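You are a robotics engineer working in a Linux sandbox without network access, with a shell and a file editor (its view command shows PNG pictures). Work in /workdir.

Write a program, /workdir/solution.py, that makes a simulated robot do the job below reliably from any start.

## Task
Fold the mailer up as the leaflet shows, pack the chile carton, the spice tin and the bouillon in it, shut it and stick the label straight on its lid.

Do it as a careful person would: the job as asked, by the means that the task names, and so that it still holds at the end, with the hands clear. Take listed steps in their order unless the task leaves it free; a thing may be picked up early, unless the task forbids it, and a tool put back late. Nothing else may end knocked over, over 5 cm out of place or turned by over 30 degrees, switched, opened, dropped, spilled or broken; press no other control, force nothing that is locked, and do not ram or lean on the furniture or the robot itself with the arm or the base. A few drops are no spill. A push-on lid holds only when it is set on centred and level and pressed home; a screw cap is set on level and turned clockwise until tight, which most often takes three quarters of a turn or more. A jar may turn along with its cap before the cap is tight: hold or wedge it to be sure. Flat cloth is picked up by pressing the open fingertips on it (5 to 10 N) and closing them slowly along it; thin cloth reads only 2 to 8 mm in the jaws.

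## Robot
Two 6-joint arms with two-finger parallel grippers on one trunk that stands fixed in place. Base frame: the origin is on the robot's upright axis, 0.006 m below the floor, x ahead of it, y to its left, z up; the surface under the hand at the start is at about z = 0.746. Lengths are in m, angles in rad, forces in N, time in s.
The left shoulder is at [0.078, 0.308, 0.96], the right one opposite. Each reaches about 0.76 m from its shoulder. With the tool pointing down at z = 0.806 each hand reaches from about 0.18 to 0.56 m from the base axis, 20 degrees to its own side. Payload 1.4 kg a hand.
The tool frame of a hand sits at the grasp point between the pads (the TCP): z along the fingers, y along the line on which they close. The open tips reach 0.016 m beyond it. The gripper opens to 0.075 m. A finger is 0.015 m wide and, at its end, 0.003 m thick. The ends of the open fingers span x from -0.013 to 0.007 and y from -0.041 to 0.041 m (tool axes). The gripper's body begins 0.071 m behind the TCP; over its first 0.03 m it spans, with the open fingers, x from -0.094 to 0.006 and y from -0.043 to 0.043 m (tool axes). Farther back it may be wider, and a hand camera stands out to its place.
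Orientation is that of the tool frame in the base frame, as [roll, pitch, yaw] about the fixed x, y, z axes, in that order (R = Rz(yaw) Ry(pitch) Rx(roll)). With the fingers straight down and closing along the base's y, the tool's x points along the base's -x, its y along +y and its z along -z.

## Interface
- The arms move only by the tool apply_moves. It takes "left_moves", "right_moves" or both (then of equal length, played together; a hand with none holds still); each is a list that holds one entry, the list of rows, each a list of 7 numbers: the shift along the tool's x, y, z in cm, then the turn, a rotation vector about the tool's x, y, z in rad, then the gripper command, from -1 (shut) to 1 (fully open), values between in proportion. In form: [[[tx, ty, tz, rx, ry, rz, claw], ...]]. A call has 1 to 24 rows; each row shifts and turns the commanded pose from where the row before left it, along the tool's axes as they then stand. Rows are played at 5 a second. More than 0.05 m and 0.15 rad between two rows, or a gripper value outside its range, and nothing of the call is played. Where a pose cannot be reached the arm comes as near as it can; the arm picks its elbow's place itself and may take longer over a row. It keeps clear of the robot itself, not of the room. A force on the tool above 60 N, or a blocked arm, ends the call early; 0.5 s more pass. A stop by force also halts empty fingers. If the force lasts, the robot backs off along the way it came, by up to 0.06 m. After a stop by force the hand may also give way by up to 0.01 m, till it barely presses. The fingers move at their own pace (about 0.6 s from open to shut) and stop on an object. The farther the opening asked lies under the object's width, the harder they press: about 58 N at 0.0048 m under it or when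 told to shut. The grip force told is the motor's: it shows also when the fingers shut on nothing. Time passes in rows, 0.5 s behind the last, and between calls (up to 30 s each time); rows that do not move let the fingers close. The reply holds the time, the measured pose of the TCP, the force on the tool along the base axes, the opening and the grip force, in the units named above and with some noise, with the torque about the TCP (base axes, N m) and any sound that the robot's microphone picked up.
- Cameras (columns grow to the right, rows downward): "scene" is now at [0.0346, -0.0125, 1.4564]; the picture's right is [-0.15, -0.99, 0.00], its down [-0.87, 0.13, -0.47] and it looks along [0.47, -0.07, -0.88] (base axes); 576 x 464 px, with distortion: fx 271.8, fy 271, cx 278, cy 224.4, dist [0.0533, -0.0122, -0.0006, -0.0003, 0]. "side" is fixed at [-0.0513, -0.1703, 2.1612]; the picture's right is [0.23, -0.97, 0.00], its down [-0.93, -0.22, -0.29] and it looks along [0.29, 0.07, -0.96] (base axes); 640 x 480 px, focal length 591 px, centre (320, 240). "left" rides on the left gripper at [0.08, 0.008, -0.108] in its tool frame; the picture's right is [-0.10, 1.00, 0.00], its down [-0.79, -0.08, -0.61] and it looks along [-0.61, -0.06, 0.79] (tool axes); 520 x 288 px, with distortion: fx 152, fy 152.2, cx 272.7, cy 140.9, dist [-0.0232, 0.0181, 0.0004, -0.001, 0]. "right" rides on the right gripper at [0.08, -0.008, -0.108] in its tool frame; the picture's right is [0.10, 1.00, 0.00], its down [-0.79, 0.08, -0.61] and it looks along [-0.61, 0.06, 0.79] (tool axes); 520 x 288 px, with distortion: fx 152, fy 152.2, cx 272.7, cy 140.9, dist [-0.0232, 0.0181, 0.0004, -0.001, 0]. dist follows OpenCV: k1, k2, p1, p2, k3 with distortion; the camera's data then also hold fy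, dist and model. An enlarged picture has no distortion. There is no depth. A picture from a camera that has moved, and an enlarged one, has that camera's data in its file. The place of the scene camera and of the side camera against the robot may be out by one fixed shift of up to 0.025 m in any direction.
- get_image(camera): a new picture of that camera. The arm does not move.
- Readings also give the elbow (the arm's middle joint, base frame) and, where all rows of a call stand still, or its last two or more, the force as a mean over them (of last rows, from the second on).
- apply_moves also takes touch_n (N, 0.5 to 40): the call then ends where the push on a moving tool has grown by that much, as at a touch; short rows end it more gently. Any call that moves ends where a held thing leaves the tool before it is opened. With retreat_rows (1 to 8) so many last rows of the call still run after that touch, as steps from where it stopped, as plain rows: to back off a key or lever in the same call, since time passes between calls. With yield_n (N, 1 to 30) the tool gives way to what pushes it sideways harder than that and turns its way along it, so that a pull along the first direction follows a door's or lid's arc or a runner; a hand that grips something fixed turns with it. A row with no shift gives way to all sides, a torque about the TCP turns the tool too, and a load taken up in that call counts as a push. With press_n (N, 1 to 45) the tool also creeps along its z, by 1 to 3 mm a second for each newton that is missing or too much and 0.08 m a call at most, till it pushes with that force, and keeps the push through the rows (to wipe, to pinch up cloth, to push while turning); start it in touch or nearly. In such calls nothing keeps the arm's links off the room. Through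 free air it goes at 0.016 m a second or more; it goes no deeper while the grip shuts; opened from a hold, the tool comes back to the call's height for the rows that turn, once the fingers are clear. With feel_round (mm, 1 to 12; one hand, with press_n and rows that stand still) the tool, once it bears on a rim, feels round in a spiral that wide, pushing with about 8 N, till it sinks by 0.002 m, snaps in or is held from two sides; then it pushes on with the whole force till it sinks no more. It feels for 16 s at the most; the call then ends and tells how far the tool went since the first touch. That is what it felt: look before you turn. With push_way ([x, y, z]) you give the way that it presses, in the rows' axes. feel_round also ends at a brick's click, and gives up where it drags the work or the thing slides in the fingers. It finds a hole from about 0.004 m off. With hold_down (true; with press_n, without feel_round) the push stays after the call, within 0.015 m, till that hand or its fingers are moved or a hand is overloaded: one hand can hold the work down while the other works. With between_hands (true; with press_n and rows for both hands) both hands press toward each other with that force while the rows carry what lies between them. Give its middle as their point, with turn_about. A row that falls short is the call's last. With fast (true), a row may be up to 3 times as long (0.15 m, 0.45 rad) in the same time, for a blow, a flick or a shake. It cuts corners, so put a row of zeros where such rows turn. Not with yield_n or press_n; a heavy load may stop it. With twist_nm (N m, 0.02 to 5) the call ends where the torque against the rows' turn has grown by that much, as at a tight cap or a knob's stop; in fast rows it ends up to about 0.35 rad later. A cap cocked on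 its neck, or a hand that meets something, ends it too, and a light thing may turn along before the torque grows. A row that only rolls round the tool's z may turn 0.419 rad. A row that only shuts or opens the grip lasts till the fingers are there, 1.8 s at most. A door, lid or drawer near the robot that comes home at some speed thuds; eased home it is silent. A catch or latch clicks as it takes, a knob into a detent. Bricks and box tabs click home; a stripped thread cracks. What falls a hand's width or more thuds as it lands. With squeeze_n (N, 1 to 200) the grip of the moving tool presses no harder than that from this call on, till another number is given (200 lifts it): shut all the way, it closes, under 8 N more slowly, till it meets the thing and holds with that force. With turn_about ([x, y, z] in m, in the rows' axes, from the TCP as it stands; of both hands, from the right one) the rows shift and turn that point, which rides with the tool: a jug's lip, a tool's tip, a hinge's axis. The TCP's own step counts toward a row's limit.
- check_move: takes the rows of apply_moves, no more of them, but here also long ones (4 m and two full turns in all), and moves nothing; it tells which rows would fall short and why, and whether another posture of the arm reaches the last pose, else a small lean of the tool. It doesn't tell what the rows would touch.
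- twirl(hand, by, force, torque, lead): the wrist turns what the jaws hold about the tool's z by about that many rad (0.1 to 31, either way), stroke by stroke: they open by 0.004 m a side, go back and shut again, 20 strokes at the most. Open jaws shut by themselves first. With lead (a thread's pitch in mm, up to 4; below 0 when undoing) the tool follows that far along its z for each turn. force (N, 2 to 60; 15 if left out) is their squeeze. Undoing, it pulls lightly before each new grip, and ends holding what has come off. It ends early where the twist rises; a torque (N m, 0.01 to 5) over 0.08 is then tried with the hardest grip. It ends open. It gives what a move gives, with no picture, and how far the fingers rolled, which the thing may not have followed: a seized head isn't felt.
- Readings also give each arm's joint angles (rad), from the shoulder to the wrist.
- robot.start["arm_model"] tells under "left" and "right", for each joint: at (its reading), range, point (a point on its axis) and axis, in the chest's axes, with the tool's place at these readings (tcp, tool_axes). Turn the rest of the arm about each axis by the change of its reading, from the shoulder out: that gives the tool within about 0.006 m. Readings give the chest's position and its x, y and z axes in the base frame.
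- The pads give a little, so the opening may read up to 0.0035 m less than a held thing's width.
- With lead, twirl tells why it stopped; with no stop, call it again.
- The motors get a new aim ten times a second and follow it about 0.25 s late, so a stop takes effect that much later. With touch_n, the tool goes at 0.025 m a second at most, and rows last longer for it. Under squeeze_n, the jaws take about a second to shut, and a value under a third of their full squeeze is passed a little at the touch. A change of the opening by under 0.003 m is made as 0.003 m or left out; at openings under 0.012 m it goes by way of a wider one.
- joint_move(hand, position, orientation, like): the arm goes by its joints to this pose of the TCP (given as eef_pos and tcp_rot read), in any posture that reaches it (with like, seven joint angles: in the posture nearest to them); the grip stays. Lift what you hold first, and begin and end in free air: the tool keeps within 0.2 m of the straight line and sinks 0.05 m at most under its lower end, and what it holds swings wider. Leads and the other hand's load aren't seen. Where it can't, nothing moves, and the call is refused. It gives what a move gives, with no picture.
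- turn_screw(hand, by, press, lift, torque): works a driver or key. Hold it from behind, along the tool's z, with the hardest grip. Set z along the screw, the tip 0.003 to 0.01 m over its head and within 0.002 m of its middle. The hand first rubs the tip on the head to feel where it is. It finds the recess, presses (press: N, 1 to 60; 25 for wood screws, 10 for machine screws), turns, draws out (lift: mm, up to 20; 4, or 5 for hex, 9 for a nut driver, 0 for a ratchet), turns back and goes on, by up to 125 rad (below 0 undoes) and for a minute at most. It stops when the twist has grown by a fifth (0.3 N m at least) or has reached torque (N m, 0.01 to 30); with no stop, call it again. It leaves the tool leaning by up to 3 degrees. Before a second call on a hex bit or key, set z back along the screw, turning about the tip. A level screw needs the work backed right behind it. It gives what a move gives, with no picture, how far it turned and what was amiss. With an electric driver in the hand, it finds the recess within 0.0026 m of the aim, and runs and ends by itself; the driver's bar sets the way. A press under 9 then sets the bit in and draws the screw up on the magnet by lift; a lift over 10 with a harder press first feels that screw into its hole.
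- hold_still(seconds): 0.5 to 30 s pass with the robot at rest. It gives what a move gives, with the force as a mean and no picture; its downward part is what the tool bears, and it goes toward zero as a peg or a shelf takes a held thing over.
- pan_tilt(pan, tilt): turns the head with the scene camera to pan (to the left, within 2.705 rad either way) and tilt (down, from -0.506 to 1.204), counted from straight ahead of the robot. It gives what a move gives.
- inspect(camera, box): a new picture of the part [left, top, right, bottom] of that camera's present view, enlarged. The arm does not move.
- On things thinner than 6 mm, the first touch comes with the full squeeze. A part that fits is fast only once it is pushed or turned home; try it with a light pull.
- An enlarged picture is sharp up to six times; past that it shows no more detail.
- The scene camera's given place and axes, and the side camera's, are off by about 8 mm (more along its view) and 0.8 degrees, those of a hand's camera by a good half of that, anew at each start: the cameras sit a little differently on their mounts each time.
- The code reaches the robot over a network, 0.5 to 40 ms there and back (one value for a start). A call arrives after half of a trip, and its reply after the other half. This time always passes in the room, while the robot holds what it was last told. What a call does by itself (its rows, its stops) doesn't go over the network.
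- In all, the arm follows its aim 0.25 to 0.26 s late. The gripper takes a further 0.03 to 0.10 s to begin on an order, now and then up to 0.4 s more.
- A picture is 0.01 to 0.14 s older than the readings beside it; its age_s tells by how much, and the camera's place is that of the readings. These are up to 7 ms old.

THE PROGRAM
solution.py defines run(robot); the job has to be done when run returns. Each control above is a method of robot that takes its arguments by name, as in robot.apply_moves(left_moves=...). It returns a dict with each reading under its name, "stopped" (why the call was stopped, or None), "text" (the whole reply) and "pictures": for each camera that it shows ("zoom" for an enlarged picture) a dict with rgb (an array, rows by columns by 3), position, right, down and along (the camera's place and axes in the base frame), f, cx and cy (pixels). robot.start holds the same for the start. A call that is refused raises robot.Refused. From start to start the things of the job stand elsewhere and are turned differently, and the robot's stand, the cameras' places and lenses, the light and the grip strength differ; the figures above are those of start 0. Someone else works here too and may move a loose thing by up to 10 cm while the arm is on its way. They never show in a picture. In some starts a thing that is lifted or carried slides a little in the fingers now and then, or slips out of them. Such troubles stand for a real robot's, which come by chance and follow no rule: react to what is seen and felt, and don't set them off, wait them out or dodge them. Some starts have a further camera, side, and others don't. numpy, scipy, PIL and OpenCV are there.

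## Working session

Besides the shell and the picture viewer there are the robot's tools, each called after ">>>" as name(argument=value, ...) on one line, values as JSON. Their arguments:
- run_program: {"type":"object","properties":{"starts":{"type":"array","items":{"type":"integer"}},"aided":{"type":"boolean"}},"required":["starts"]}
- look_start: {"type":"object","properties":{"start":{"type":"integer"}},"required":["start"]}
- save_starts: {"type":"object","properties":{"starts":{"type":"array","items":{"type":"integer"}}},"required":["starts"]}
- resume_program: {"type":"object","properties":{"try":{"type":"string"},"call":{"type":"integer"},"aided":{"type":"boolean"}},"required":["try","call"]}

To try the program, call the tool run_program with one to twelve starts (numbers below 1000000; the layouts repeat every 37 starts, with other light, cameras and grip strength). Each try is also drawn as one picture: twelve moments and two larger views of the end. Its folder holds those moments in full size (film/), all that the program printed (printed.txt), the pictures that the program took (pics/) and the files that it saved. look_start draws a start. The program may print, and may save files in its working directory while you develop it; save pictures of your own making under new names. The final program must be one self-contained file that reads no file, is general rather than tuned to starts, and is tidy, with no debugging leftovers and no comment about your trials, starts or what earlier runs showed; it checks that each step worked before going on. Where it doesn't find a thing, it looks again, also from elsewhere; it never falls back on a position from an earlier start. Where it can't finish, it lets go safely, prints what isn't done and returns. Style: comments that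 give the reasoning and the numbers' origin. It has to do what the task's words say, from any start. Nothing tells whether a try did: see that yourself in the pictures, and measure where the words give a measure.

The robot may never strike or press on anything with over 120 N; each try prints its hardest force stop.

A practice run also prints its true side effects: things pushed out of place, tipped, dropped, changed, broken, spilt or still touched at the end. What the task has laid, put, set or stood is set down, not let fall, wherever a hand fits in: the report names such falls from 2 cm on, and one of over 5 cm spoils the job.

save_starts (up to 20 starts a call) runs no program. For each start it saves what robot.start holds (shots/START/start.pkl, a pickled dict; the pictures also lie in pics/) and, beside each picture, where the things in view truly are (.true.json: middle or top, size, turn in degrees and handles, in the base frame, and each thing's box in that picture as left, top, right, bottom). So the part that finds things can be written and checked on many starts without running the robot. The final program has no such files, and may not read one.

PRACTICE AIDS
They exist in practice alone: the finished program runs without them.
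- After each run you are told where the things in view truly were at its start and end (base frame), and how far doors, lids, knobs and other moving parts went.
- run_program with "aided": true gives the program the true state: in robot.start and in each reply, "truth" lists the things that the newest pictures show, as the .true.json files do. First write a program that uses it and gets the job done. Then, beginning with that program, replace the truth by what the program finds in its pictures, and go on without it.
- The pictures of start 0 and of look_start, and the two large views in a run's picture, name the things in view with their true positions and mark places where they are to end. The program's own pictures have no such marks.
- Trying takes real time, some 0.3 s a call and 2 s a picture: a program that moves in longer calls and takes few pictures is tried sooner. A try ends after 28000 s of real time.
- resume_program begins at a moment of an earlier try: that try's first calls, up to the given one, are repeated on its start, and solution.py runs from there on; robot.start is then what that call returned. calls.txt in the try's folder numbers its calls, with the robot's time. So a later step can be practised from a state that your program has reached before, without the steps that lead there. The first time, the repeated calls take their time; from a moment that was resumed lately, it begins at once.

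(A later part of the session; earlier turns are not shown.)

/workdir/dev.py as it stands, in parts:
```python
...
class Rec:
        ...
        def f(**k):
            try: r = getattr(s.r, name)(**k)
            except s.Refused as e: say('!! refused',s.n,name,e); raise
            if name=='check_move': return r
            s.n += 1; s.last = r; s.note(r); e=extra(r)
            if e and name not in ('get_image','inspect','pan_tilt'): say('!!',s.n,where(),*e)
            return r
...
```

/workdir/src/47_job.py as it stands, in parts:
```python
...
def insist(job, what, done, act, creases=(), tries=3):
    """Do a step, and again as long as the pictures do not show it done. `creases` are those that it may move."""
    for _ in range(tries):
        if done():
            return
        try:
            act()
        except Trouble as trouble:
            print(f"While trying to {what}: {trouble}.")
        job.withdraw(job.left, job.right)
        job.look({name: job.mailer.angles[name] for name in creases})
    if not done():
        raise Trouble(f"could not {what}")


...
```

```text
truly, at the start (base frame, m): mailer middle [0.476, -0.032, 0.738], turned -47.0 degrees; chile carton middle [0.714, 0.322, 0.745], turned -65.0 degrees; mailer inside top [0.479, -0.029, 0.739], turned -47.0 degrees; spice tin middle [0.523, 0.316, 0.745], turned -147.0 degrees; bouillon middle [0.456, -0.498, 0.744], turned -79.0 degrees; label middle [0.365, -0.308, 0.811], turned -115.0 degrees; label feeder middle [0.395, -0.322, 0.774], turned -115.0 degrees; mailer front wall middle [0.405, -0.099, 0.738], turned to 0.0 degrees (shut 90.0, open 0.0); mailer right front ear middle [0.495, -0.193, 0.738], turned to -0.0 degrees (shut 90.0, open 0.0); mailer left front ear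 middle [0.317, -0.004, 0.738], turned to -0.0 degrees (shut 90.0, open 0.0); mailer right outer wall middle [0.569, -0.13, 0.738], turned to 0.0 degrees (shut 90.0, open 0.0); mailer right wall top middle [0.593, -0.156, 0.738], turned to 0.0 degrees (shut 90.0, open 0.0); mailer left outer wall middle [0.384, 0.066, 0.738], turned to 0.0 degrees (shut 90.0, open 0.0); mailer right inner wall middle [0.616, -0.18, 0.738], turned to 0.0 degrees (shut 90.0, open 0.0); mailer left wall top middle [0.36, 0.092, 0.738], turned to 0.0 degrees (shut 90.0, open 0.0); mailer left inner wall middle [0.336, 0.117, 0.738], turned to 0.0 degrees (shut 90.0, open 0.0)
truly, at the end (base frame, m): mailer middle [0.412, 0.01, 0.738], turned -89.0 degrees; chile carton middle [0.422, 0.073, 0.748], turned 1.0 degrees; mailer inside top [0.416, 0.01, 0.739], turned -89.0 degrees; spice tin middle [0.427, 0.014, 0.748], turned 176.0 degrees; bouillon middle [0.414, -0.054, 0.747], turned 3.0 degrees; label middle [0.365, -0.308, 0.811], turned -115.0 degrees; label feeder middle [0.395, -0.322, 0.774], turned -115.0 degrees; mailer left wall top middle [0.409, 0.11, 0.801], turned to 79.7 degrees (shut 90.0, open 0.0); mailer left front ear middle [0.372, 0.109, 0.768], turned to 89.6 degrees (shut 90.0, open 0.0); mailer right wall top middle [0.414, -0.09, 0.801], turned to 80.0 degrees (shut 90.0, open 0.0); mailer right front ear middle [0.377, -0.091, 0.768], turned to 89.6 degrees (shut 90.0, open 0.0); mailer left outer wall middle [0.409, 0.113, 0.769], turned to 89.7 degrees (shut 90.0, open 0.0); mailer left lid wing middle [0.407, 0.102, 0.781], turned to 88.9 degrees (shut 90.0, open 0.0); mailer left inner wall middle [0.409, 0.106, 0.771], turned to 99.6 degrees (shut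 90.0, open 0.0); mailer right outer wall middle [0.414, -0.094, 0.769], turned to 89.6 degrees (shut 90.0, open 0.0); mailer right lid wing middle [0.411, -0.082, 0.781], turned to 90.1 degrees (shut 90.0, open 0.0)
truly, parts that move: mailer front wall turns from 90 (shut) to 0 (open) degrees: 0 at the start, 0 to 146.1 on the way, 89.3 at the end; mailer right front ear turns from 90 (shut) to 0 (open) degrees: -0 at the start, -27 to 158.1 on the way, 89.6 at the end; mailer left front ear turns from 90 (shut) to 0 (open) degrees: -0 at the start, -27 to 163.5 on the way, 89.6 at the end; mailer right outer wall turns from 90 (shut) to 0 (open) degrees: 0 at the start, -0.1 to 90.4 on the way, 89.6 at the end; mailer right wall top turns from 90 (shut) to 0 (open) degrees: 0 at the start, 0 to 98.2 on the way, 80 at the end; mailer left outer wall turns from 90 (shut) to 0 (open) degrees: 0 at the start, -0.1 to 90.4 on the way, 89.7 at the end; mailer right inner wall turns from 90 (shut) to 0 (open) degrees: 0 at the start, 0 to 107.5 on the way, 99.2 at the end; mailer left wall top turns from 90 (shut) to 0 (open) degrees: 0 at the start, 0 to 98.2 on the way, 79.7 at the end

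start 19: the program ran to its end; ended at 377 s after 247 calls; force stops 0; side effects: none; picture: runs/080_start19/film.png
truly, at the start (base frame, m): mailer middle [0.323, 0.05, 0.733], turned -109.0 degrees; chile carton middle [0.702, 0.245, 0.741], turned 44.0 degrees; mailer inside top [0.327, 0.049, 0.735], turned -109.0 degrees; spice tin middle [0.459, 0.337, 0.74], turned -64.0 degrees; bouillon middle [0.259, -0.247, 0.74], turned 8.0 degrees; label middle [0.449, -0.305, 0.807], turned -80.0 degrees; mailer right outer wall middle [0.278, -0.077, 0.733], turned to 0.0 degrees (shut 90.0, open 0.0); mailer right wall top middle [0.266, -0.11, 0.733], turned to 0.0 degrees (shut 90.0, open 0.0); mailer right inner wall middle [0.255, -0.143, 0.733], turned to 0.0 degrees (shut 90.0, open 0.0); mailer right front ear middle [0.188, -0.04, 0.733], turned to -0.0 degrees (shut 90.0, open 0.0); mailer right back ear middle [0.371, -0.105, 0.733], turned to 0.0 degrees (shut 90.0, open 0.0); mailer front wall middle [0.231, 0.083, 0.733], turned to 0.0 degrees (shut 90.0, open 0.0); mailer back wall middle [0.416, 0.017, 0.733], turned to -0.0 degrees (shut 90.0, open 0.0); mailer right lid wing middle [0.469, -0.124, 0.733], turned to 0.0 degrees (shut 90.0, open 0.0); mailer lid middle [0.506, -0.015, 0.733], turned to -0.0 degrees (shut 90.0, open 0.0); mailer left inner wall middle [0.391, 0.242, 0.733], turned to 0.0 degrees (shut 90.0, open 0.0)
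truly, at the end (base frame, m): mailer middle [0.391, 0.055, 0.733], turned -85.0 degrees; chile carton middle [0.702, 0.245, 0.741], turned 44.0 degrees; mailer inside top [0.395, 0.055, 0.735], turned -85.0 degrees; spice tin middle [0.459, 0.337, 0.74], turned -64.0 degrees; bouillon middle [0.259, -0.247, 0.74], turned 8.0 degrees; label middle [0.449, -0.305, 0.807], turned -80.0 degrees; mailer left inner wall middle [0.374, 0.258, 0.734], turned to -0.0 degrees (shut 90.0, open 0.0); label feeder middle [0.481, -0.299, 0.769], turned -80.0 degrees; mailer left wall top middle [0.377, 0.224, 0.733], turned to 0.0 degrees (shut 90.0, open 0.0); mailer left front ear middle [0.284, 0.176, 0.733], turned to 0.0 degrees (shut 90.0, open 0.0); mailer left outer wall middle [0.38, 0.189, 0.733], turned to 0.1 degrees (shut 90.0, open 0.0); mailer right inner wall middle [0.408, -0.149, 0.734], turned to -0.0 degrees (shut 90.0, open 0.0); mailer right wall top middle [0.405, -0.115, 0.734], turned to -0.0 degrees (shut 90.0, open 0.0); mailer left back ear middle [0.477, 0.192, 0.734], turned to 1.1 degrees (shut 90.0, open 0.0); mailer right front ear middle [0.305, -0.083, 0.733], turned to 0.0 degrees (shut 90.0, open 0.0); mailer right outer wall middle [0.402, -0.08, 0.733], turned to 0.1 degrees (shut 90.0, open 0.0)
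truly, parts that move: mailer right outer wall turns from 90 (shut) to 0 (open) degrees: 0 at the start, 0 to 0.1 on the way, 0.1 at the end; mailer right wall top turns from 90 (shut) to 0 (open) degrees: 0 at the start, 0 to 0 on the way, -0 at the end; mailer right inner wall turns from 90 (shut) to 0 (open) degrees: 0 at the start, 0 to 0 on the way, -0 at the end; mailer right front ear turns from 90 (shut) to 0 (open) degrees: -0 at the start, -0 to -0 on the way, 0 at the end; mailer right back ear turns from 90 (shut) to 0 (open) degrees: 0 at the start, 0 to 11.5 on the way, 0 at the end; mailer front wall turns from 90 (shut) to 0 (open) degrees: 0 at the start, 0 to 9.7 on the way, 0 at the end; mailer back wall turns from 90 (shut) to 0 (open) degrees: -0 at the start, -0 to -0 on the way, -0 at the end; mailer right lid wing turns from 90 (shut) to 0 (open) degrees: 0 at the start, 0 to 0 on the way, 0 at the end

start 21: the program ran to its end; ended at 1354 s after 769 calls; force stops 0; side effects: kit label is still touched; picture: runs/080_start21/film.png
truly, at the start (base frame, m): mailer middle [0.472, -0.179, 0.751], turned -35.0 degrees; chile carton middle [0.587, 0.249, 0.758], turned 72.0 degrees; mailer inside top [0.475, -0.176, 0.752], turned -35.0 degrees; spice tin middle [0.358, 0.077, 0.758], turned -148.0 degrees; bouillon middle [0.275, -0.533, 0.757], turned 30.0 degrees; label middle [0.367, -0.599, 0.824], turned -93.0 degrees; mailer left front ear middle [0.31, -0.184, 0.751], turned to -0.0 degrees (shut 90.0, open 0.0); mailer front wall middle [0.416, -0.259, 0.751], turned to 0.0 degrees (shut 90.0, open 0.0); mailer left outer wall middle [0.362, -0.101, 0.751], turned to 0.0 degrees (shut 90.0, open 0.0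); mailer left wall top middle [0.333, -0.082, 0.751], turned to 0.0 degrees (shut 90.0, open 0.0); mailer left inner wall middle [0.305, -0.062, 0.751], turned to 0.0 degrees (shut 90.0, open 0.0); mailer right front ear middle [0.523, -0.332, 0.751], turned to -0.0 degrees (shut 90.0, open 0.0); mailer left back ear middle [0.421, -0.025, 0.751], turned to 0.0 degrees (shut 90.0, open 0.0); mailer back wall middle [0.528, -0.098, 0.751], turned to -0.0 degrees (shut 90.0, open 0.0); mailer right outer wall middle [0.583, -0.256, 0.751], turned to 0.0 degrees (shut 90.0, open 0.0); mailer right wall top middle [0.611, -0.276, 0.751], turned to 0.0 degrees (shut 90.0, open 0.0)
truly, at the end (base frame, m): mailer middle [0.411, -0.012, 0.751], turned -96.0 degrees; chile carton middle [0.419, 0.044, 0.761], turned -6.0 degrees; mailer inside top [0.415, -0.013, 0.752], turned -96.0 degrees; spice tin middle [0.422, -0.013, 0.761], turned 173.0 degrees; bouillon middle [0.419, -0.077, 0.76], turned -6.0 degrees; label middle [0.307, -0.367, 0.918], turned -180.0 degrees; label feeder middle [0.4, -0.601, 0.787], turned -93.0 degrees; mailer right wall top middle [0.401, -0.112, 0.815], turned to 79.6 degrees (shut 90.0, open 0.0); mailer left wall top middle [0.421, 0.087, 0.814], turned to 80.8 degrees (shut 90.0, open 0.0); mailer left front ear middle [0.384, 0.091, 0.782], turned to 89.6 degrees (shut 90.0, open 0.0); mailer right outer wall middle [0.401, -0.115, 0.783], turned to 89.7 degrees (shut 90.0, open 0.0); mailer right inner wall middle [0.401, -0.108, 0.784], turned to 99.6 degrees (shut 90.0, open 0.0); mailer left outer wall middle [0.421, 0.091, 0.783], turned to 89.6 degrees (shut 90.0, open 0.0); mailer right lid wing middle [0.402, -0.103, 0.788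], turned to 91.0 degrees (shut 90.0, open 0.0); mailer left inner wall middle [0.421, 0.084, 0.784], turned to 98.4 degrees (shut 90.0, open 0.0); mailer left lid wing middle [0.42, 0.08, 0.788], turned to 89.1 degrees (shut 90.0, open 0.0)
truly, parts that move: mailer left front ear turns from 90 (shut) to 0 (open) degrees: -0 at the start, -24.7 to 159 on the way, 89.6 at the end; mailer front wall turns from 90 (shut) to 0 (open) degrees: 0 at the start, 0 to 145.2 on the way, 89.3 at the end; mailer left outer wall turns from 90 (shut) to 0 (open) degrees: 0 at the start, -0.3 to 90.4 on the way, 89.6 at the end; mailer left wall top turns from 90 (shut) to 0 (open) degrees: 0 at the start, 0 to 98.5 on the way, 80.8 at the end; mailer left inner wall turns from 90 (shut) to 0 (open) degrees: 0 at the start, 0 to 108 on the way, 98.4 at the end; mailer right front ear turns from 90 (shut) to 0 (open) degrees: -0 at the start, -24.7 to 151.3 on the way, 89.6 at the end; mailer left back ear turns from 90 (shut) to 0 (open) degrees: 0 at the start, -13.5 to 154.6 on the way, 89.6 at the end; mailer back wall turns from 90 (shut) to 0 (open) degrees: -0 at the start, -0 to 142.4 on the way, 91.1 at the end

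start 26: the program ran to its end; ended at 1374 s after 676 calls; force stops 0; side effects: none; picture: runs/080_start26/film.png
truly, at the start (base frame, m): mailer middle [0.365, -0.021, 0.74], turned -47.0 degrees; chile carton middle [0.57, 0.318, 0.748], turned 170.0 degrees; mailer inside top [0.368, -0.019, 0.742], turned -47.0 degrees; spice tin middle [0.334, 0.288, 0.747], turned 146.0 degrees; bouillon middle [0.266, -0.206, 0.747], turned 60.0 degrees; label middle [0.242, -0.361, 0.814], turned -98.0 degrees; mailer left back ear middle [0.348, 0.14, 0.74], turned to 0.0 degrees (shut 90.0, open 0.0); mailer left lid wing middle [0.43, 0.197, 0.74], turned to 0.0 degrees (shut 90.0, open 0.0); mailer left outer wall middle [0.273, 0.078, 0.74], turned to 0.0 degrees (shut 90.0, open 0.0); mailer left wall top middle [0.25, 0.103, 0.74], turned to 0.0 degrees (shut 90.0, open 0.0); mailer left inner wall middle [0.226, 0.128, 0.74], turned to 0.0 degrees (shut 90.0, open 0.0); mailer back wall middle [0.437, 0.046, 0.74], turned to -0.0 degrees (shut 90.0, open 0.0); mailer lid middle [0.508, 0.111, 0.74], turned to 0.0 degrees (shut 90.0, open 0.0); mailer front wall middle [0.294, -0.088, 0.74], turned to 0.0 degrees (shut 90.0, open 0.0); mailer right front ear middle [0.383, -0.182, 0.74], turned to -0.0 degrees (shut 90.0, open 0.0); mailer left front ear middle [0.206, 0.008, 0.74], turned to -0.0 degrees (shut 90.0, open 0.0)
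truly, at the end (base frame, m): mailer middle [0.454, 0.001, 0.74], turned -105.0 degrees; chile carton middle [0.475, 0.052, 0.751], turned 162.0 degrees; mailer inside top [0.458, 0.0, 0.742], turned -105.0 degrees; spice tin middle [0.452, 0.0, 0.75], turned 161.0 degrees; bouillon middle [0.432, -0.058, 0.75], turned -17.0 degrees; label middle [0.242, -0.361, 0.814], turned -98.0 degrees; label feeder middle [0.275, -0.366, 0.776], turned -98.0 degrees; mailer right lid wing middle [0.432, -0.086, 0.83], turned to 95.4 degrees (shut 90.0, open 0.0); mailer right wall top middle [0.428, -0.096, 0.804], turned to 80.9 degrees (shut 90.0, open 0.0); mailer right front ear middle [0.393, -0.086, 0.77], turned to 89.6 degrees (shut 90.0, open 0.0); mailer right outer wall middle [0.427, -0.099, 0.772], turned to 89.6 degrees (shut 90.0, open 0.0); mailer right inner wall middle [0.429, -0.092, 0.773], turned to 98.4 degrees (shut 90.0, open 0.0); mailer right back ear middle [0.463, -0.105, 0.77], turned to 89.6 degrees (shut 90.0, open 0.0); mailer left front ear middle [0.445, 0.107, 0.77], turned to 89.6 degrees (shut 90.0, open 0.0); mailer left lid wing middle [0.479, 0.09, 0.83], turned to 88.0 degrees (shut 90.0, open 0.0); mailer left wall top middle [0.48, 0.098, 0.804], turned to 79.8 degrees (shut 90.0, open 0.0)
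truly, parts that move: mailer left back ear turns from 90 (shut) to 0 (open) degrees: 0 at the start, -18.3 to 155 on the way, 89.6 at the end; mailer left lid wing turns from 90 (shut) to 0 (open) degrees: 0 at the start, 0 to 148.7 on the way, 88 at the end; mailer left outer wall turns from 90 (shut) to 0 (open) degrees: 0 at the start, 0 to 90.4 on the way, 89.7 at the end; mailer left wall top turns from 90 (shut) to 0 (open) degrees: 0 at the start, 0 to 99.2 on the way, 79.8 at the end; mailer left inner wall turns from 90 (shut) to 0 (open) degrees: 0 at the start, 0 to 108.9 on the way, 99.5 at the end; mailer back wall turns from 90 (shut) to 0 (open) degrees: -0 at the start, -0 to 91.2 on the way, 90.5 at the end; mailer lid turns from 90 (shut) to 0 (open) degrees: 0 at the start, -11.3 to 79.4 on the way, 47.4 at the end; mailer front wall turns from 90 (shut) to 0 (open) degrees: 0 at the start, 0 to 146.4 on the way, 90.1 at the end

start 33: the program ran to its end; ended at 284 s after 284 calls; force stops 0; side effects: none; picture: runs/080_start33/film.png
truly, at the start (base frame, m): mailer middle [0.257, 0.107, 0.747], turned -87.0 degrees; chile carton middle [0.297, 0.568, 0.754], turned -107.0 degrees; mailer inside top [0.261, 0.107, 0.748], turned -87.0 degrees; spice tin middle [0.222, 0.402, 0.754], turned -86.0 degrees; bouillon middle [0.3, -0.209, 0.753], turned 1.0 degrees; label middle [0.448, -0.101, 0.821], turned -102.0 degrees; mailer right outer wall middle [0.263, -0.028, 0.747], turned to 0.0 degrees (shut 90.0, open 0.0); mailer right wall top middle [0.265, -0.063, 0.747], turned to 0.0 degrees (shut 90.0, open 0.0); mailer left inner wall middle [0.247, 0.311, 0.747], turned to 0.0 degrees (shut 90.0, open 0.0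); mailer left wall top middle [0.249, 0.277, 0.747], turned to 0.0 degrees (shut 90.0, open 0.0); mailer left back ear middle [0.347, 0.241, 0.747], turned to 0.0 degrees (shut 90.0, open 0.0); mailer left outer wall middle [0.251, 0.242, 0.747], turned to 0.0 degrees (shut 90.0, open 0.0); mailer right back ear middle [0.36, -0.018, 0.747], turned to 0.0 degrees (shut 90.0, open 0.0); mailer right inner wall middle [0.267, -0.097, 0.747], turned to 0.0 degrees (shut 90.0, open 0.0); mailer right front ear middle [0.167, -0.027, 0.747], turned to -0.0 degrees (shut 90.0, open 0.0); mailer back wall middle [0.355, 0.112, 0.747], turned to -0.0 degrees (shut 90.0, open 0.0)
truly, at the end (base frame, m): mailer middle [0.257, 0.107, 0.747], turned -87.0 degrees; chile carton middle [0.297, 0.568, 0.754], turned -107.0 degrees; mailer inside top [0.261, 0.107, 0.748], turned -87.0 degrees; spice tin middle [0.222, 0.402, 0.754], turned -86.0 degrees; bouillon middle [0.3, -0.209, 0.753], turned 1.0 degrees; label middle [0.448, -0.101, 0.821], turned -102.0 degrees; mailer left inner wall middle [0.247, 0.311, 0.747], turned to 0.0 degrees (shut 90.0, open 0.0); mailer left wall top middle [0.249, 0.277, 0.747], turned to 0.0 degrees (shut 90.0, open 0.0); mailer left back ear middle [0.347, 0.241, 0.747], turned to 0.0 degrees (shut 90.0, open 0.0); mailer left outer wall middle [0.251, 0.242, 0.747], turned to 0.0 degrees (shut 90.0, open 0.0); mailer left lid wing middle [0.447, 0.232, 0.747], turned to 0.0 degrees (shut 90.0, open 0.0); mailer left front ear middle [0.154, 0.232, 0.747], turned to -0.0 degrees (shut 90.0, open 0.0); mailer back wall middle [0.355, 0.112, 0.747], turned to -0.0 degrees (shut 90.0, open 0.0); mailer right inner wall middle [0.267, -0.097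, 0.747], turned to 0.0 degrees (shut 90.0, open 0.0); mailer lid middle [0.451, 0.116, 0.747], turned to -0.0 degrees (shut 90.0, open 0.0); label feeder middle [0.481, -0.108, 0.783], turned -102.0 degrees
truly, parts that move: mailer right outer wall turns from 90 (shut) to 0 (open) degrees: 0 at the start, 0 to 0 on the way, 0 at the end; mailer right wall top turns from 90 (shut) to 0 (open) degrees: 0 at the start, 0 to 0 on the way, 0 at the end; mailer left inner wall turns from 90 (shut) to 0 (open) degrees: 0 at the start, 0 to 0 on the way, 0 at the end; mailer left wall top turns from 90 (shut) to 0 (open) degrees: 0 at the start, 0 to 0 on the way, 0 at the end; mailer left back ear turns from 90 (shut) to 0 (open) degrees: 0 at the start, 0 to 0 on the way, 0 at the end; mailer left outer wall turns from 90 (shut) to 0 (open) degrees: 0 at the start, 0 to 0 on the way, 0 at the end; mailer right back ear turns from 90 (shut) to 0 (open) degrees: 0 at the start, 0 to 0 on the way, 0 at the end; mailer right inner wall turns from 90 (shut) to 0 (open) degrees: 0 at the start, 0 to 0 on the way, 0 at the end

start 34: the program ran to its end; ended at 1679 s after 850 calls; force stops 0; side effects: none; picture: runs/080_start34/film.png
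truly, at the start (base frame, m): mailer middle [0.271, 0.0, 0.736], turned -124.0 degrees; chile carton middle [0.261, 0.404, 0.744], turned 169.0 degrees; mailer inside top [0.274, -0.002, 0.738], turned -124.0 degrees; spice tin middle [0.36, 0.296, 0.743], turned 112.0 degrees; bouillon middle [0.281, -0.265, 0.743], turned -102.0 degrees; label middle [0.424, -0.329, 0.81], turned -126.0 degrees; mailer left inner wall middle [0.384, 0.17, 0.736], turned to 0.0 degrees (shut 90.0, open 0.0); mailer left wall top middle [0.365, 0.141, 0.736], turned to 0.0 degrees (shut 90.0, open 0.0); mailer right back ear middle [0.279, -0.162, 0.736], turned to 0.0 degrees (shut 90.0, open 0.0); mailer left outer wall middle [0.346, 0.112, 0.736], turned to 0.0 degrees (shut 90.0, open 0.0); mailer left front ear middle [0.263, 0.161, 0.736], turned to -0.0 degrees (shut 90.0, open 0.0); mailer back wall middle [0.353, -0.055, 0.736], turned to -0.0 degrees (shut 90.0, open 0.0); mailer right lid wing middle [0.37, -0.205, 0.736], turned to 0.0 degrees (shut 90.0, open 0.0); mailer right outer wall middle [0.196, -0.112, 0.736], turned to 0.0 degrees (shut 90.0, open 0.0); mailer lid middle [0.433, -0.108, 0.736], turned to -0.0 degrees (shut 90.0, open 0.0); mailer right wall top middle [0.177, -0.141, 0.736], turned to 0.0 degrees (shut 90.0, open 0.0)
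truly, at the end (base frame, m): mailer middle [0.436, -0.154, 0.736], turned -108.0 degrees; chile carton middle [0.455, -0.1, 0.747], turned 161.0 degrees; spice tin middle [0.441, -0.161, 0.746], turned -20.0 degrees; bouillon middle [0.413, -0.215, 0.746], turned 162.0 degrees; label middle [0.424, -0.33, 0.81], turned -126.0 degrees; mailer right lid wing middle [0.404, -0.241, 0.814], turned to 88.2 degrees (shut 90.0, open 0.0); mailer right wall top middle [0.406, -0.249, 0.8], turned to 79.8 degrees (shut 90.0, open 0.0); label feeder middle [0.451, -0.349, 0.772], turned -126.0 degrees; mailer right outer wall middle [0.405, -0.253, 0.768], turned to 89.7 degrees (shut 90.0, open 0.0); mailer right inner wall middle [0.407, -0.246, 0.77], turned to 99.5 degrees (shut 90.0, open 0.0); mailer right back ear middle [0.44, -0.26, 0.766], turned to 89.6 degrees (shut 90.0, open 0.0); mailer tuck flap middle [0.367, -0.132, 0.857], turned to 51.2 degrees (shut 90.0, open 0.0); mailer lid middle [0.445, -0.157, 0.833], turned to 57.6 degrees (shut 90.0, open 0.0); mailer front wall middle [0.373, -0.134, 0.768], turned to 90.9 degrees (shut 90.0, open 0.0); mailer back wall middle [0.499, -0.174, 0.768], turned to 91.2 degrees (shut 90.0, open 0.0); mailer left lid wing middle [0.46, -0.064, 0.814], turned to 88.2 degrees (shut 90.0, open 0.0)
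truly, parts that move: mailer left inner wall turns from 90 (shut) to 0 (open) degrees: 0 at the start, 0 to 110 on the way, 99.6 at the end; mailer left wall top turns from 90 (shut) to 0 (open) degrees: 0 at the start, 0 to 98.2 on the way, 79.6 at the end; mailer right back ear turns from 90 (shut) to 0 (open) degrees: 0 at the start, -10.5 to 153.4 on the way, 89.6 at the end; mailer left outer wall turns from 90 (shut) to 0 (open) degrees: 0 at the start, 0 to 90.4 on the way, 89.7 at the end; mailer left front ear turns from 90 (shut) to 0 (open) degrees: -0 at the start, -20.5 to 164.6 on the way, 89.6 at the end; mailer back wall turns from 90 (shut) to 0 (open) degrees: -0 at the start, -0 to 141 on the way, 91.2 at the end; mailer right lid wing turns from 90 (shut) to 0 (open) degrees: 0 at the start, 0 to 143.4 on the way, 88.2 at the end; mailer right outer wall turns from 90 (shut) to 0 (open) degrees: 0 at the start, -0.1 to 90.5 on the way, 89.7 at the end
```

```bash
cd /workdir; for d in runs/080_*; do echo "## ${d:9}: $(grep "^==\|^>>\|^FAIL\|^!!\|^label off" $d/log.txt | grep -v click | sed 's/^== \([a-z_]*\) call \([0-9]*\).*/[\2]/;s/While trying to //;s/the commanded pose is now the measured one//' | cut -c1-130 | uniq | tr '\n' ';' | cut -c1-700)"; done
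```

```text
## start1: [103];[171];[220];[271];[349];[432];[500];!! 523 tuck_in stopped in row 5 (left hand): the held thing left the tool; ;>> tuck in the flap: stopped in row 5 (left hand): the held thing left the tool; .;[573];[615];label offset None;label offset -6,-6,0;[656];
## start10: [138];[240];[289];[341];[430];[528];[596];!! 619 tuck_in stopped in row 5 (left hand): the held thing left the tool; ;>> tuck in the flap: stopped in row 5 (left hand): the held thing left the tool; .;[673];label offset None;label offset 2,-2,0;[715];
## start12: [101];>> move the chile carton out of the way: the fingers have missed the chile carton.;>> bring the mailer within reach: a finger has slipped off the edge.;[320];[437];[506];[609];[714];[886];!! 927 tuck_in stopped in row 4 (left hand): the held thing left the tool; ;>> tuck in the flap: stopped in row 4 (left hand): the held thing left the tool; .;!! 947 backstop right hand out of reach, approached as far as the arm can: row 16 (row 16: the arm would meet the other arm; short;!! 950 tuck_in right hand out of reach, approached as far as the arm can: row 4 (row 4: the arm would meet the other arm; short by;!! refused 950 joint_move it found no way there; nothing moved;!! 952 tuck_in right h
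## start14: [133];[200];[249];[304];[382];!! 446 picked_up right hand out of reach, approached as far as the arm can: row 2 (row 2: the arm would meet the robot's body; sho;>> pack the bouillon: out of reach.;[487];[596];!! 621 tuck_in stopped in row 5 (right hand): the held thing left the tool; ;>> tuck in the flap: stopped in row 5 (right hand): the held thing left the tool; .;[730];label offset None;label offset 9,-7,0;[773];
## start15: [110];[162];[212];[263];[372];[455];[563];!! 583 tuck_in stopped in row 5 (right hand): the held thing left the tool; ;>> tuck in the flap: stopped in row 5 (right hand): the held thing left the tool; .;!! 639 tuck_in stopped in row 5 (left hand): the arm was blocked (hand on something outside); ;>> tuck in the flap: stopped in row 5 (left hand): the arm was blocked (hand on something outside); .;[707];label offset None;label offset 3,-5,1;[750];
## start17: [107];[178];[229];[283];[396];[519];[625];!! 653 tuck_in stopped in row 4 (right hand): the held thing left the tool; ;>> tuck in the flap: stopped in row 4 (right hand): the held thing left the tool; .;!! 695 tuck_in stopped in row 5 (right hand): the held thing left the tool; ;>> tuck in the flap: stopped in row 5 (right hand): the held thing left the tool; .;[753];label offset None;>> lay the label on the lid: the label has stayed on the feeder.;label offset None;>> lay the label on the lid: the feeder has moved.;label offset None;>> lay the label on the lid: the feeder has moved.;label offset None;>> lay the label on the lid: the feeder has moved.;label offset None;FAIL Trouble('could no
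## start19: [104];!! 133 attempt left hand out of reach, approached as far as the arm can: row 16 (row 16: the arm would meet the other arm; short b;!! refused 133 joint_move it found no way there; nothing moved;>> fold the front wall: out of reach.;!! 135 insist left hand out of reach, approached as far as the arm can: row 4 (row 4: the arm would meet the other arm; short by 0;!! refused 135 joint_move it found no way there; nothing moved;>> fold the front wall: something is in the left hand's way.;FAIL Trouble('could not fold the front wall') phases:2739 front_wall:2276 fold_in_turn:1959 insist:1402;
## start2: [105];>> move the chile carton out of the way: the chile carton has moved.;[187];[240];[327];[405];[513];[580];FAIL Trouble('the mailer does not look as it should') phases:2739 shutting:2454 insist:1400 look:1380;
## start21: [112];>> fold the front wall: the finger has slipped off.;[231];[283];[337];[410];[497];[589];[632];label offset None;>> lay the label on the lid: something is in the right hand's way.;label offset None;>> lay the label on the lid: the label feeder is not to be seen.;label offset None;>> lay the label on the lid: the label feeder is not to be seen.;label offset None;>> lay the label on the lid: the label feeder is not to be seen.;label offset None;FAIL Trouble('could not lay the label on the lid') phases:2739 labelling:2567 insist:1402;
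## start26: [101];!! 168 go left hand out of reach, approached as far as the arm can: row 1 (row 1: the arm would meet the other arm; short by 0.012;>> fold the front wall: out of reach.;!! 171 insist left hand out of reach, approached as far as the arm can: row 4 (row 4: the arm would meet the other arm; short by 0;[211];[259];[309];[384];[486];[574];!! 611 tuck_in left hand out of reach, approached as far as the arm can: row 1 (row 1: the arm would meet the other arm; short by ;!! refused 611 joint_move it found no way there; nothing moved;>> tuck in the flap: out of reach.;>> tuck in the flap: something is in the left hand's way.;FAIL Trouble('could not tuck in the flap') phases:2739 shutting:2454 in
## start33: [103];>> move the spice tin out of the way: there is no free place for the spice tin.;>> bring the mailer within reach: could not move the spice tin out of the way.;>> move the spice tin out of the way: there is no free place for the spice tin.;>> bring the mailer within reach: could not move the spice tin out of the way.;>> move the spice tin out of the way: there is no free place for the spice tin.;>> bring the mailer within reach: could not move the spice tin out of the way.;>> move the spice tin out of the way: there is no free place for the spice tin.;>> bring the mailer within reach: could not move the spice tin out of the way.;>> move the spice tin out of the way: there is no free pla
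## start34: [100];!! 113 picked_up stopped in row 5 (left hand): the held thing left the tool; ;>> move the spice tin out of the way: stopped in row 5 (left hand): the held thing left the tool; .;[216];[266];[318];[400];!! 453 picked_up stopped in row 5 (left hand): the held thing left the tool; ;>> pack the spice tin: stopped in row 5 (left hand): the held thing left the tool; .;[514];[623];!! 666 tuck_in stopped in row 5 (left hand): the arm was blocked; ;>> tuck in the flap: stopped in row 5 (left hand): the arm was blocked; .;!! 781 tuck_in stopped in row 5 (left hand): the arm was blocked (hand on something outside); ;>> tuck in the flap: stopped in row 5 (left hand): the arm was blocked (hand on s
```

```bash
cd /workdir && cat > tk <<'E'
#!/bin/bash
# ./tk start from to: compact tuck log
W=300 ./lq "$@" | grep -v recheck | sed 's/ tuck_in//;s/ f[-0-9,]*//g;s/\([lr]\)-\?[0-9]*,71,48 e\([-0-9]*,[-0-9]*\),[-0-9]*/b\2/;s/MAI\([-0-9]*,[-0-9]*\),[0-9]*/M\1/;s/ |//' | cut -c1-${W:-100}
E
chmod +x tk; ./tk 1 504 526; ./tk 1 577 613
```

```text
504 l-10,61,252 e-1,1,7
508 l-10,25,204 e-3,-5,-11 B91 lid9 tuck82
509 l-10,0,171 e-3,0,-7 lid21 tuck95
510 l-9,0,176 e-4,0,-9 M397,11/-88/0
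511 l-9,-1,178 e-4,1,-9 tuck91
512 l-9,-11,163 e-5,-4,-7 M397,11/-88/0 lid29
513 l-8,-8,163 e-6,-6,-13 tuck99
514 l-7,-6,167 e-6,-7,-16
515 l-6,-5,170 e-7,-7,-18
516 l-5,-12,158 e-9,-9,-14 lid36
517 l-4,-11,156 e-10,-9,-19 tuck105
518 l-3,-10,158 e-11,-10,-20
520 backstop b2,1
521 b2,1 l-3,-14,146 e-12,-10,-16 M396,11/-88/0 lid42 tuck112
522 b2,1 l-2,-13,145 e-13,-11,-19
!! 523 stopped in row 5 (left hand): the held thing left the tool; the commanded pose is now the mea
525 r-6,73,46 e-1,0,0 l-14,-24,117 e1,-1,0 w43.6/2 M397,11/-88/0 lid49 tuck120
526 r-6,73,76 e0,0,-6
577 r10,5,230 e0,-1,-2
581 r10,-23,170 e4,-1,-5 lid34 tuck70
582 r10,-33,143 e4,2,-3 lid42 tuck86
583 r9,-35,145 e5,4,-3
584 r8,-37,146 e6,6,-4
586 backstop b-3,-1
587 b-3,0 r8,-31,140 e7,1,-6 tuck96
588 b-3,0 r6,-30,143 e7,0,-8
589 b-3,0 r5,-29,145 e8,0,-10
590 b-3,0 r4,-28,147 e9,0,-11
591 b-3,0 r4,-24,144 e10,-1,-10 tuck103
592 b-3,0 r4,-23,137 e9,-1,-8 tuck112
593 b-3,0 r4,-24,126 e10,-1,-6 M401,8/-87/0 lid48 tuck115
594 b-2,0 r3,-23,124 e10,-3,-11 M402,8/-87/0 lid52
595 l16,71,50 e-3,1,-6 r2,-22,126 e11,-4,-13 w43.6/2
596 l16,70,53 e-4,1,-7 r1,-21,129 e11,-5,-16 w43.6/3
597 l16,70,53 e-4,1,-6 r1,-23,121 e12,-2,-11 tuck121
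598 l16,70,53 e-5,0,-6 r0,-24,119 e11,2,-11 w41.4/4 M401,8/-87/0 tuck128
599 l16,70,53 e-5,0,-6 r0,-28,118 e11,5,-11 w41.4/3
600 l16,70,53 e-4,0,-6 r-1,-31,118 e12,8,-10 w41.4/2 M401,8/-88/0
601 l16,70,53 e-4,-1,-6 r-1,-38,108 e12,9,-7 w41.4/3 M399,7/-88/0 lid57
602 l16,70,53 e-4,-1,-6 r-2,-40,106 e12,10,-6 w41.4/3
603 l16,70,53 e-4,-1,-6 r-2,-43,96 e13,10,-7 w41.4/3 F90 lid64
604 l16,70,53 e-4,-1,-6 r-2,-48,87 e13,11,-4 w45.0/2 lid69 tuck120
605 l16,70,53 e-4,-1,-6 r-2,-49,85 e13,12,-3 w45.0/3
608 r10,-64,112 e10,-5,-10 M396,6/-89/0 lid87 tuck92
609 insist r10,-64,142 e-2,8,3
611 insist l16,70,83 e-4,-1,-3
```

```bash
cd /workdir && echo "#15"; ./tk 15 622 641; echo "#34"; ./tk 34 626 668
```

```text
#15
622 l-29,13,-40 e55,64,99 r4,-23,120 e7,-2,-7 w43.5/2 M451,-10/-94/1
623 l-32,9,-47 e59,66,103 r4,-23,120 e7,-2,-7 w43.5/2
624 l-35,6,-52 e63,72,108 r4,-23,115 e6,-4,-9 w43.5/2 M452,-11/-94/4 lid66 tuck98
625 l-38,1,-58 e65,77,112 r4,-23,115 e6,-4,-9 w43.5/2
626 l-41,-4,-62 e68,82,117 r4,-23,115 e6,-5,-10 w43.5/2 M452,-11/-94/3
627 l-44,-9,-67 e71,86,121 r4,-23,115 e6,-5,-10 w43.5/2 M452,-11/-94/3
628 l-47,-13,-71 e73,87,125 r4,-27,106 e6,-5,-7 M452,-11/-94/0
629 l-50,-15,-76 e76,89,125 r4,-27,106 e6,-5,-7 B88
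630 l-53,-17,-76 e78,91,130 r4,-27,106 e7,-5,-7
631 l-55,-19,-80 e81,92,129 r4,-27,106 e7,-5,-7
632 l-58,-21,-81 e83,98,134 r4,-31,97 e4,1,2 M455,-9/-95/0
633 l-61,-25,-85 e86,102,138 r4,-34,91 e3,4,7 M456,-9/-96/0
634 l-63,-29,-88 e88,108,136 r5,-38,85 e-1,10,13 w42.0/2 M459,-7/-97/0
635 l-66,-35,-88 e89,114,141 r6,-43,78 e-4,15,19 M460,-6/-97/0 tuck101
636 l-68,-40,-92 e88,121,144 r8,-52,63 e-9,25,32 w45.6/5 M462,-3/-97/0
637 l-69,-47,-95 e89,126,148 r11,-58,57 e-12,30,38 w45.9/6
638 l-70,-52,-98 e91,131,150 r13,-65,50 e-16,35,44 w46.2/6 B91
!! 639 stopped in row 5 (left hand): the arm was blocked (hand on something outside); the commanded 
641 l15,85,62 e4,2,5 r-5,-29,97 e0,-1,-1 w45.6/3 M460,0/-96/0 tuck103
#34
627 r10,60,253 e0,-2,0
631 r10,24,205 e3,-7,-6 lid8 tuck79
632 r10,0,171 e-9,8,19 M408,11/-84/0 lid18 tuck70
633 r12,-6,165 e-10,0,20 lid25 tuck63
634 r14,-2,159 e-3,-2,-4 M425,6/-85/0 lid40
635 r14,1,165 e-1,-4,-7 M424,6/-85/0
636 r13,-8,156 e9,-10,-11 M417,0/-85/0 lid44 tuck72
637 r10,-3,162 e10,-11,-15 M418,1/-85/0
638 r8,-1,168 e10,-10,-15 lid39
639 r6,-1,170 e11,-9,-16
640 r4,-10,156 e11,-8,-14 M420,2/-85/0 lid45 tuck78
641 r3,-11,155 e12,-7,-13 M420,3/-85/0
643 backstop b5,19 M419,3/-85/0
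644 b5,19 r3,-14,143 e11,-9,-13 M419,2/-86/0 lid50 tuck83 Rw88
645 l14,65,42 e7,25,23 r3,-14,143 e11,-9,-13
646 l12,58,35 e8,31,29 r3,-14,143 e11,-9,-13
647 l11,52,29 e10,37,35 r3,-14,143 e11,-9,-13
648 l9,46,23 e11,43,41 r3,-16,132 e12,-11,-13 lid56
649 l8,40,17 e13,49,47 r3,-16,132 e12,-11,-13
650 l7,33,10 e14,55,53 r3,-16,132 e12,-11,-13
651 l5,27,4 e16,61,59 r3,-16,132 e12,-11,-13
652 l3,21,-2 e27,63,65 r3,-19,122 e16,-15,-21 M417,-6/-87/0 lid66
653 l0,14,-9 e30,69,71 r1,-15,127 e18,-18,-27
654 l-4,8,-15 e34,74,77 r-2,-11,132 e18,-21,-30
655 l-8,2,-21 e38,80,83 r-3,-8,136 e19,-23,-31 M417,-6/-87/0
656 l-12,-5,-28 e41,86,89 r-5,-10,129 e21,-22,-30 w41.5/2 M417,-7/-87/0 tuck88
657 l-15,-11,-34 e45,91,93 r-6,-10,129 e22,-22,-30
658 l-19,-17,-40 e54,98,99 r-8,-10,129 e24,-20,-32 M419,-11/-89/0
659 l-23,-23,-46 e58,104,105 r-9,-11,130 e24,-19,-33
660 l-27,-30,-53 e62,110,110 r-11,-16,121 e24,-16,-31 lid71
661 l-30,-36,-59 e70,117,116 r-11,-18,121 e24,-14,-30 M420,-14/-91/0
662 l-34,-42,-65 e76,122,117 r-12,-20,120 e24,-12,-29 M421,-17/-91/0 tuck85
663 l-38,-49,-68 e81,129,125 r-12,-22,118 e23,-12,-26 M421,-17/-91/0 tuck82
664 l-42,-55,-74 e85,134,125 r-12,-28,107 e20,-6,-22 M422,-18/-92/0 lid73
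665 l-45,-61,-76 e89,141,131 r-12,-32,103 e19,-3,-19 M422,-18/-92/0
!! 666 stopped in row 5 (left hand): the arm was blocked; the commanded pose is now the measured one
668 l46,86,66 e1,1,3 r6,-37,83 e-1,0,0 M421,-18/-92/0 tuck78
```

```bash
cd /workdir && echo "#19"; W=230 ./lq 19 120 250 | grep -v "recheck\| go " | cut -c1-190 | head -32; echo "#26"; W=230 ./lq 26 155 172 | grep -v recheck | cut -c1-190
```

```text
#19
120 insist l-158,86,74 e2,0,2 f0,-1,-1 |
122 insist r158,86,74 e-2,1,1 f0,1,0 |
place 41,4,-88
130 hold r-4,19,3 e-2,0,3 f2,-4,1 |
131 hold r-4,19,3 e-1,-5,-9 f0,0,28 |
!! 133 attempt left hand out of reach, approached as far as the arm can: row 16 (row 16: the arm would meet the other arm; short by 0.01 m and 0.052 rad)
!! refused 133 joint_move it found no way there; nothing moved
134 attempt r-4,19,3 e-1,-4,-8 f0,2,28 |
134 attempt l-42,-112,36 e0,1,0 f0,0,1 |
>> While trying to fold the front wall: out of reach.
!! 135 insist left hand out of reach, approached as far as the arm can: row 4 (row 4: the arm would meet the other arm; short by 0.023 m and 0.035 rad)
!! refused 135 joint_move it found no way there; nothing moved
136 insist r-4,19,3 e-1,-4,-8 f-1,2,28 |
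136 insist l-42,-111,36 e0,0,0 f0,0,1 |
138 insist r-4,19,33 e-2,-2,4 f0,3,0 | MAI393,56,733/-85/0
place 40,4,-88
148 hold r-1,23,3 e-4,5,7 f1,-1,1 |
149 hold r-1,23,3 e-2,-3,-8 f0,1,28 |
161 play l-34,-112,7 e-7,-3,0 f1,-8,10 w37.4/3 |
162 play l-34,-110,7 e-6,-6,0 f-3,-12,15 w37.4/3 |
163 play l-34,-107,6 e-6,-8,1 f-2,-14,17 w37.4/4 |
164 play l-34,-105,6 e-6,-10,1 f-2,-14,17 w37.4/3 |
165 play l-34,-100,17 e-6,-8,-9 f0,-8,0 w37.4/3 | MAI394,55,733/-85/0
166 play l-34,-93,30 e-5,-14,-14 f0,-9,-3 w37.8/4 | F8
167 play l-34,-87,34 e-5,-19,-17 f1,-10,-4 w37.8/5 |
168 play l-34,-82,37 e-5,-24,-20 f1,-11,-3 w37.8/5 | MAI395,55,733/-85/0
169 play l-34,-77,40 e-6,-29,-23 f1,-10,-4 w37.8/5 |
174 play l-34,-84,84 e-5,-9,-13 f0,1,-2 | F-0.0
176 insist r-1,23,33 e0,0,-1 f0,3,-1 | MAI394,55,733/-85/0
180 look 0.98 F0+5 Lfe0-4 Rfe0-4
place 41,4,-88
186 hold r-1,23,3 e-1,-1,4 f3,-5,2 |
#26
place 41,1,-88
162 hold r-4,28,3 e-2,0,6 f2,-4,1 |
163 hold r-4,28,3 e1,-4,-9 f2,3,27 | MAI406,37,740/-87/0
166 go l-29,-114,1 e2,0,2 f1,-2,7 |
167 go l-29,-111,2 e4,2,2 f-1,-5,1 |
!! 168 go left hand out of reach, approached as far as the arm can: row 1 (row 1: the arm would meet the other arm; short by 0.012 m and 0.035 rad)
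170 go r-3,28,3 e1,-4,-9 f1,1,29 |
170 go l-26,-109,3 e-1,-1,0 f0,-1,0 |
>> While trying to fold the front wall: out of reach.
!! 171 insist left hand out of reach, approached as far as the arm can: row 4 (row 4: the arm would meet the other arm; short by 0.015 m and 0.017 rad)
```

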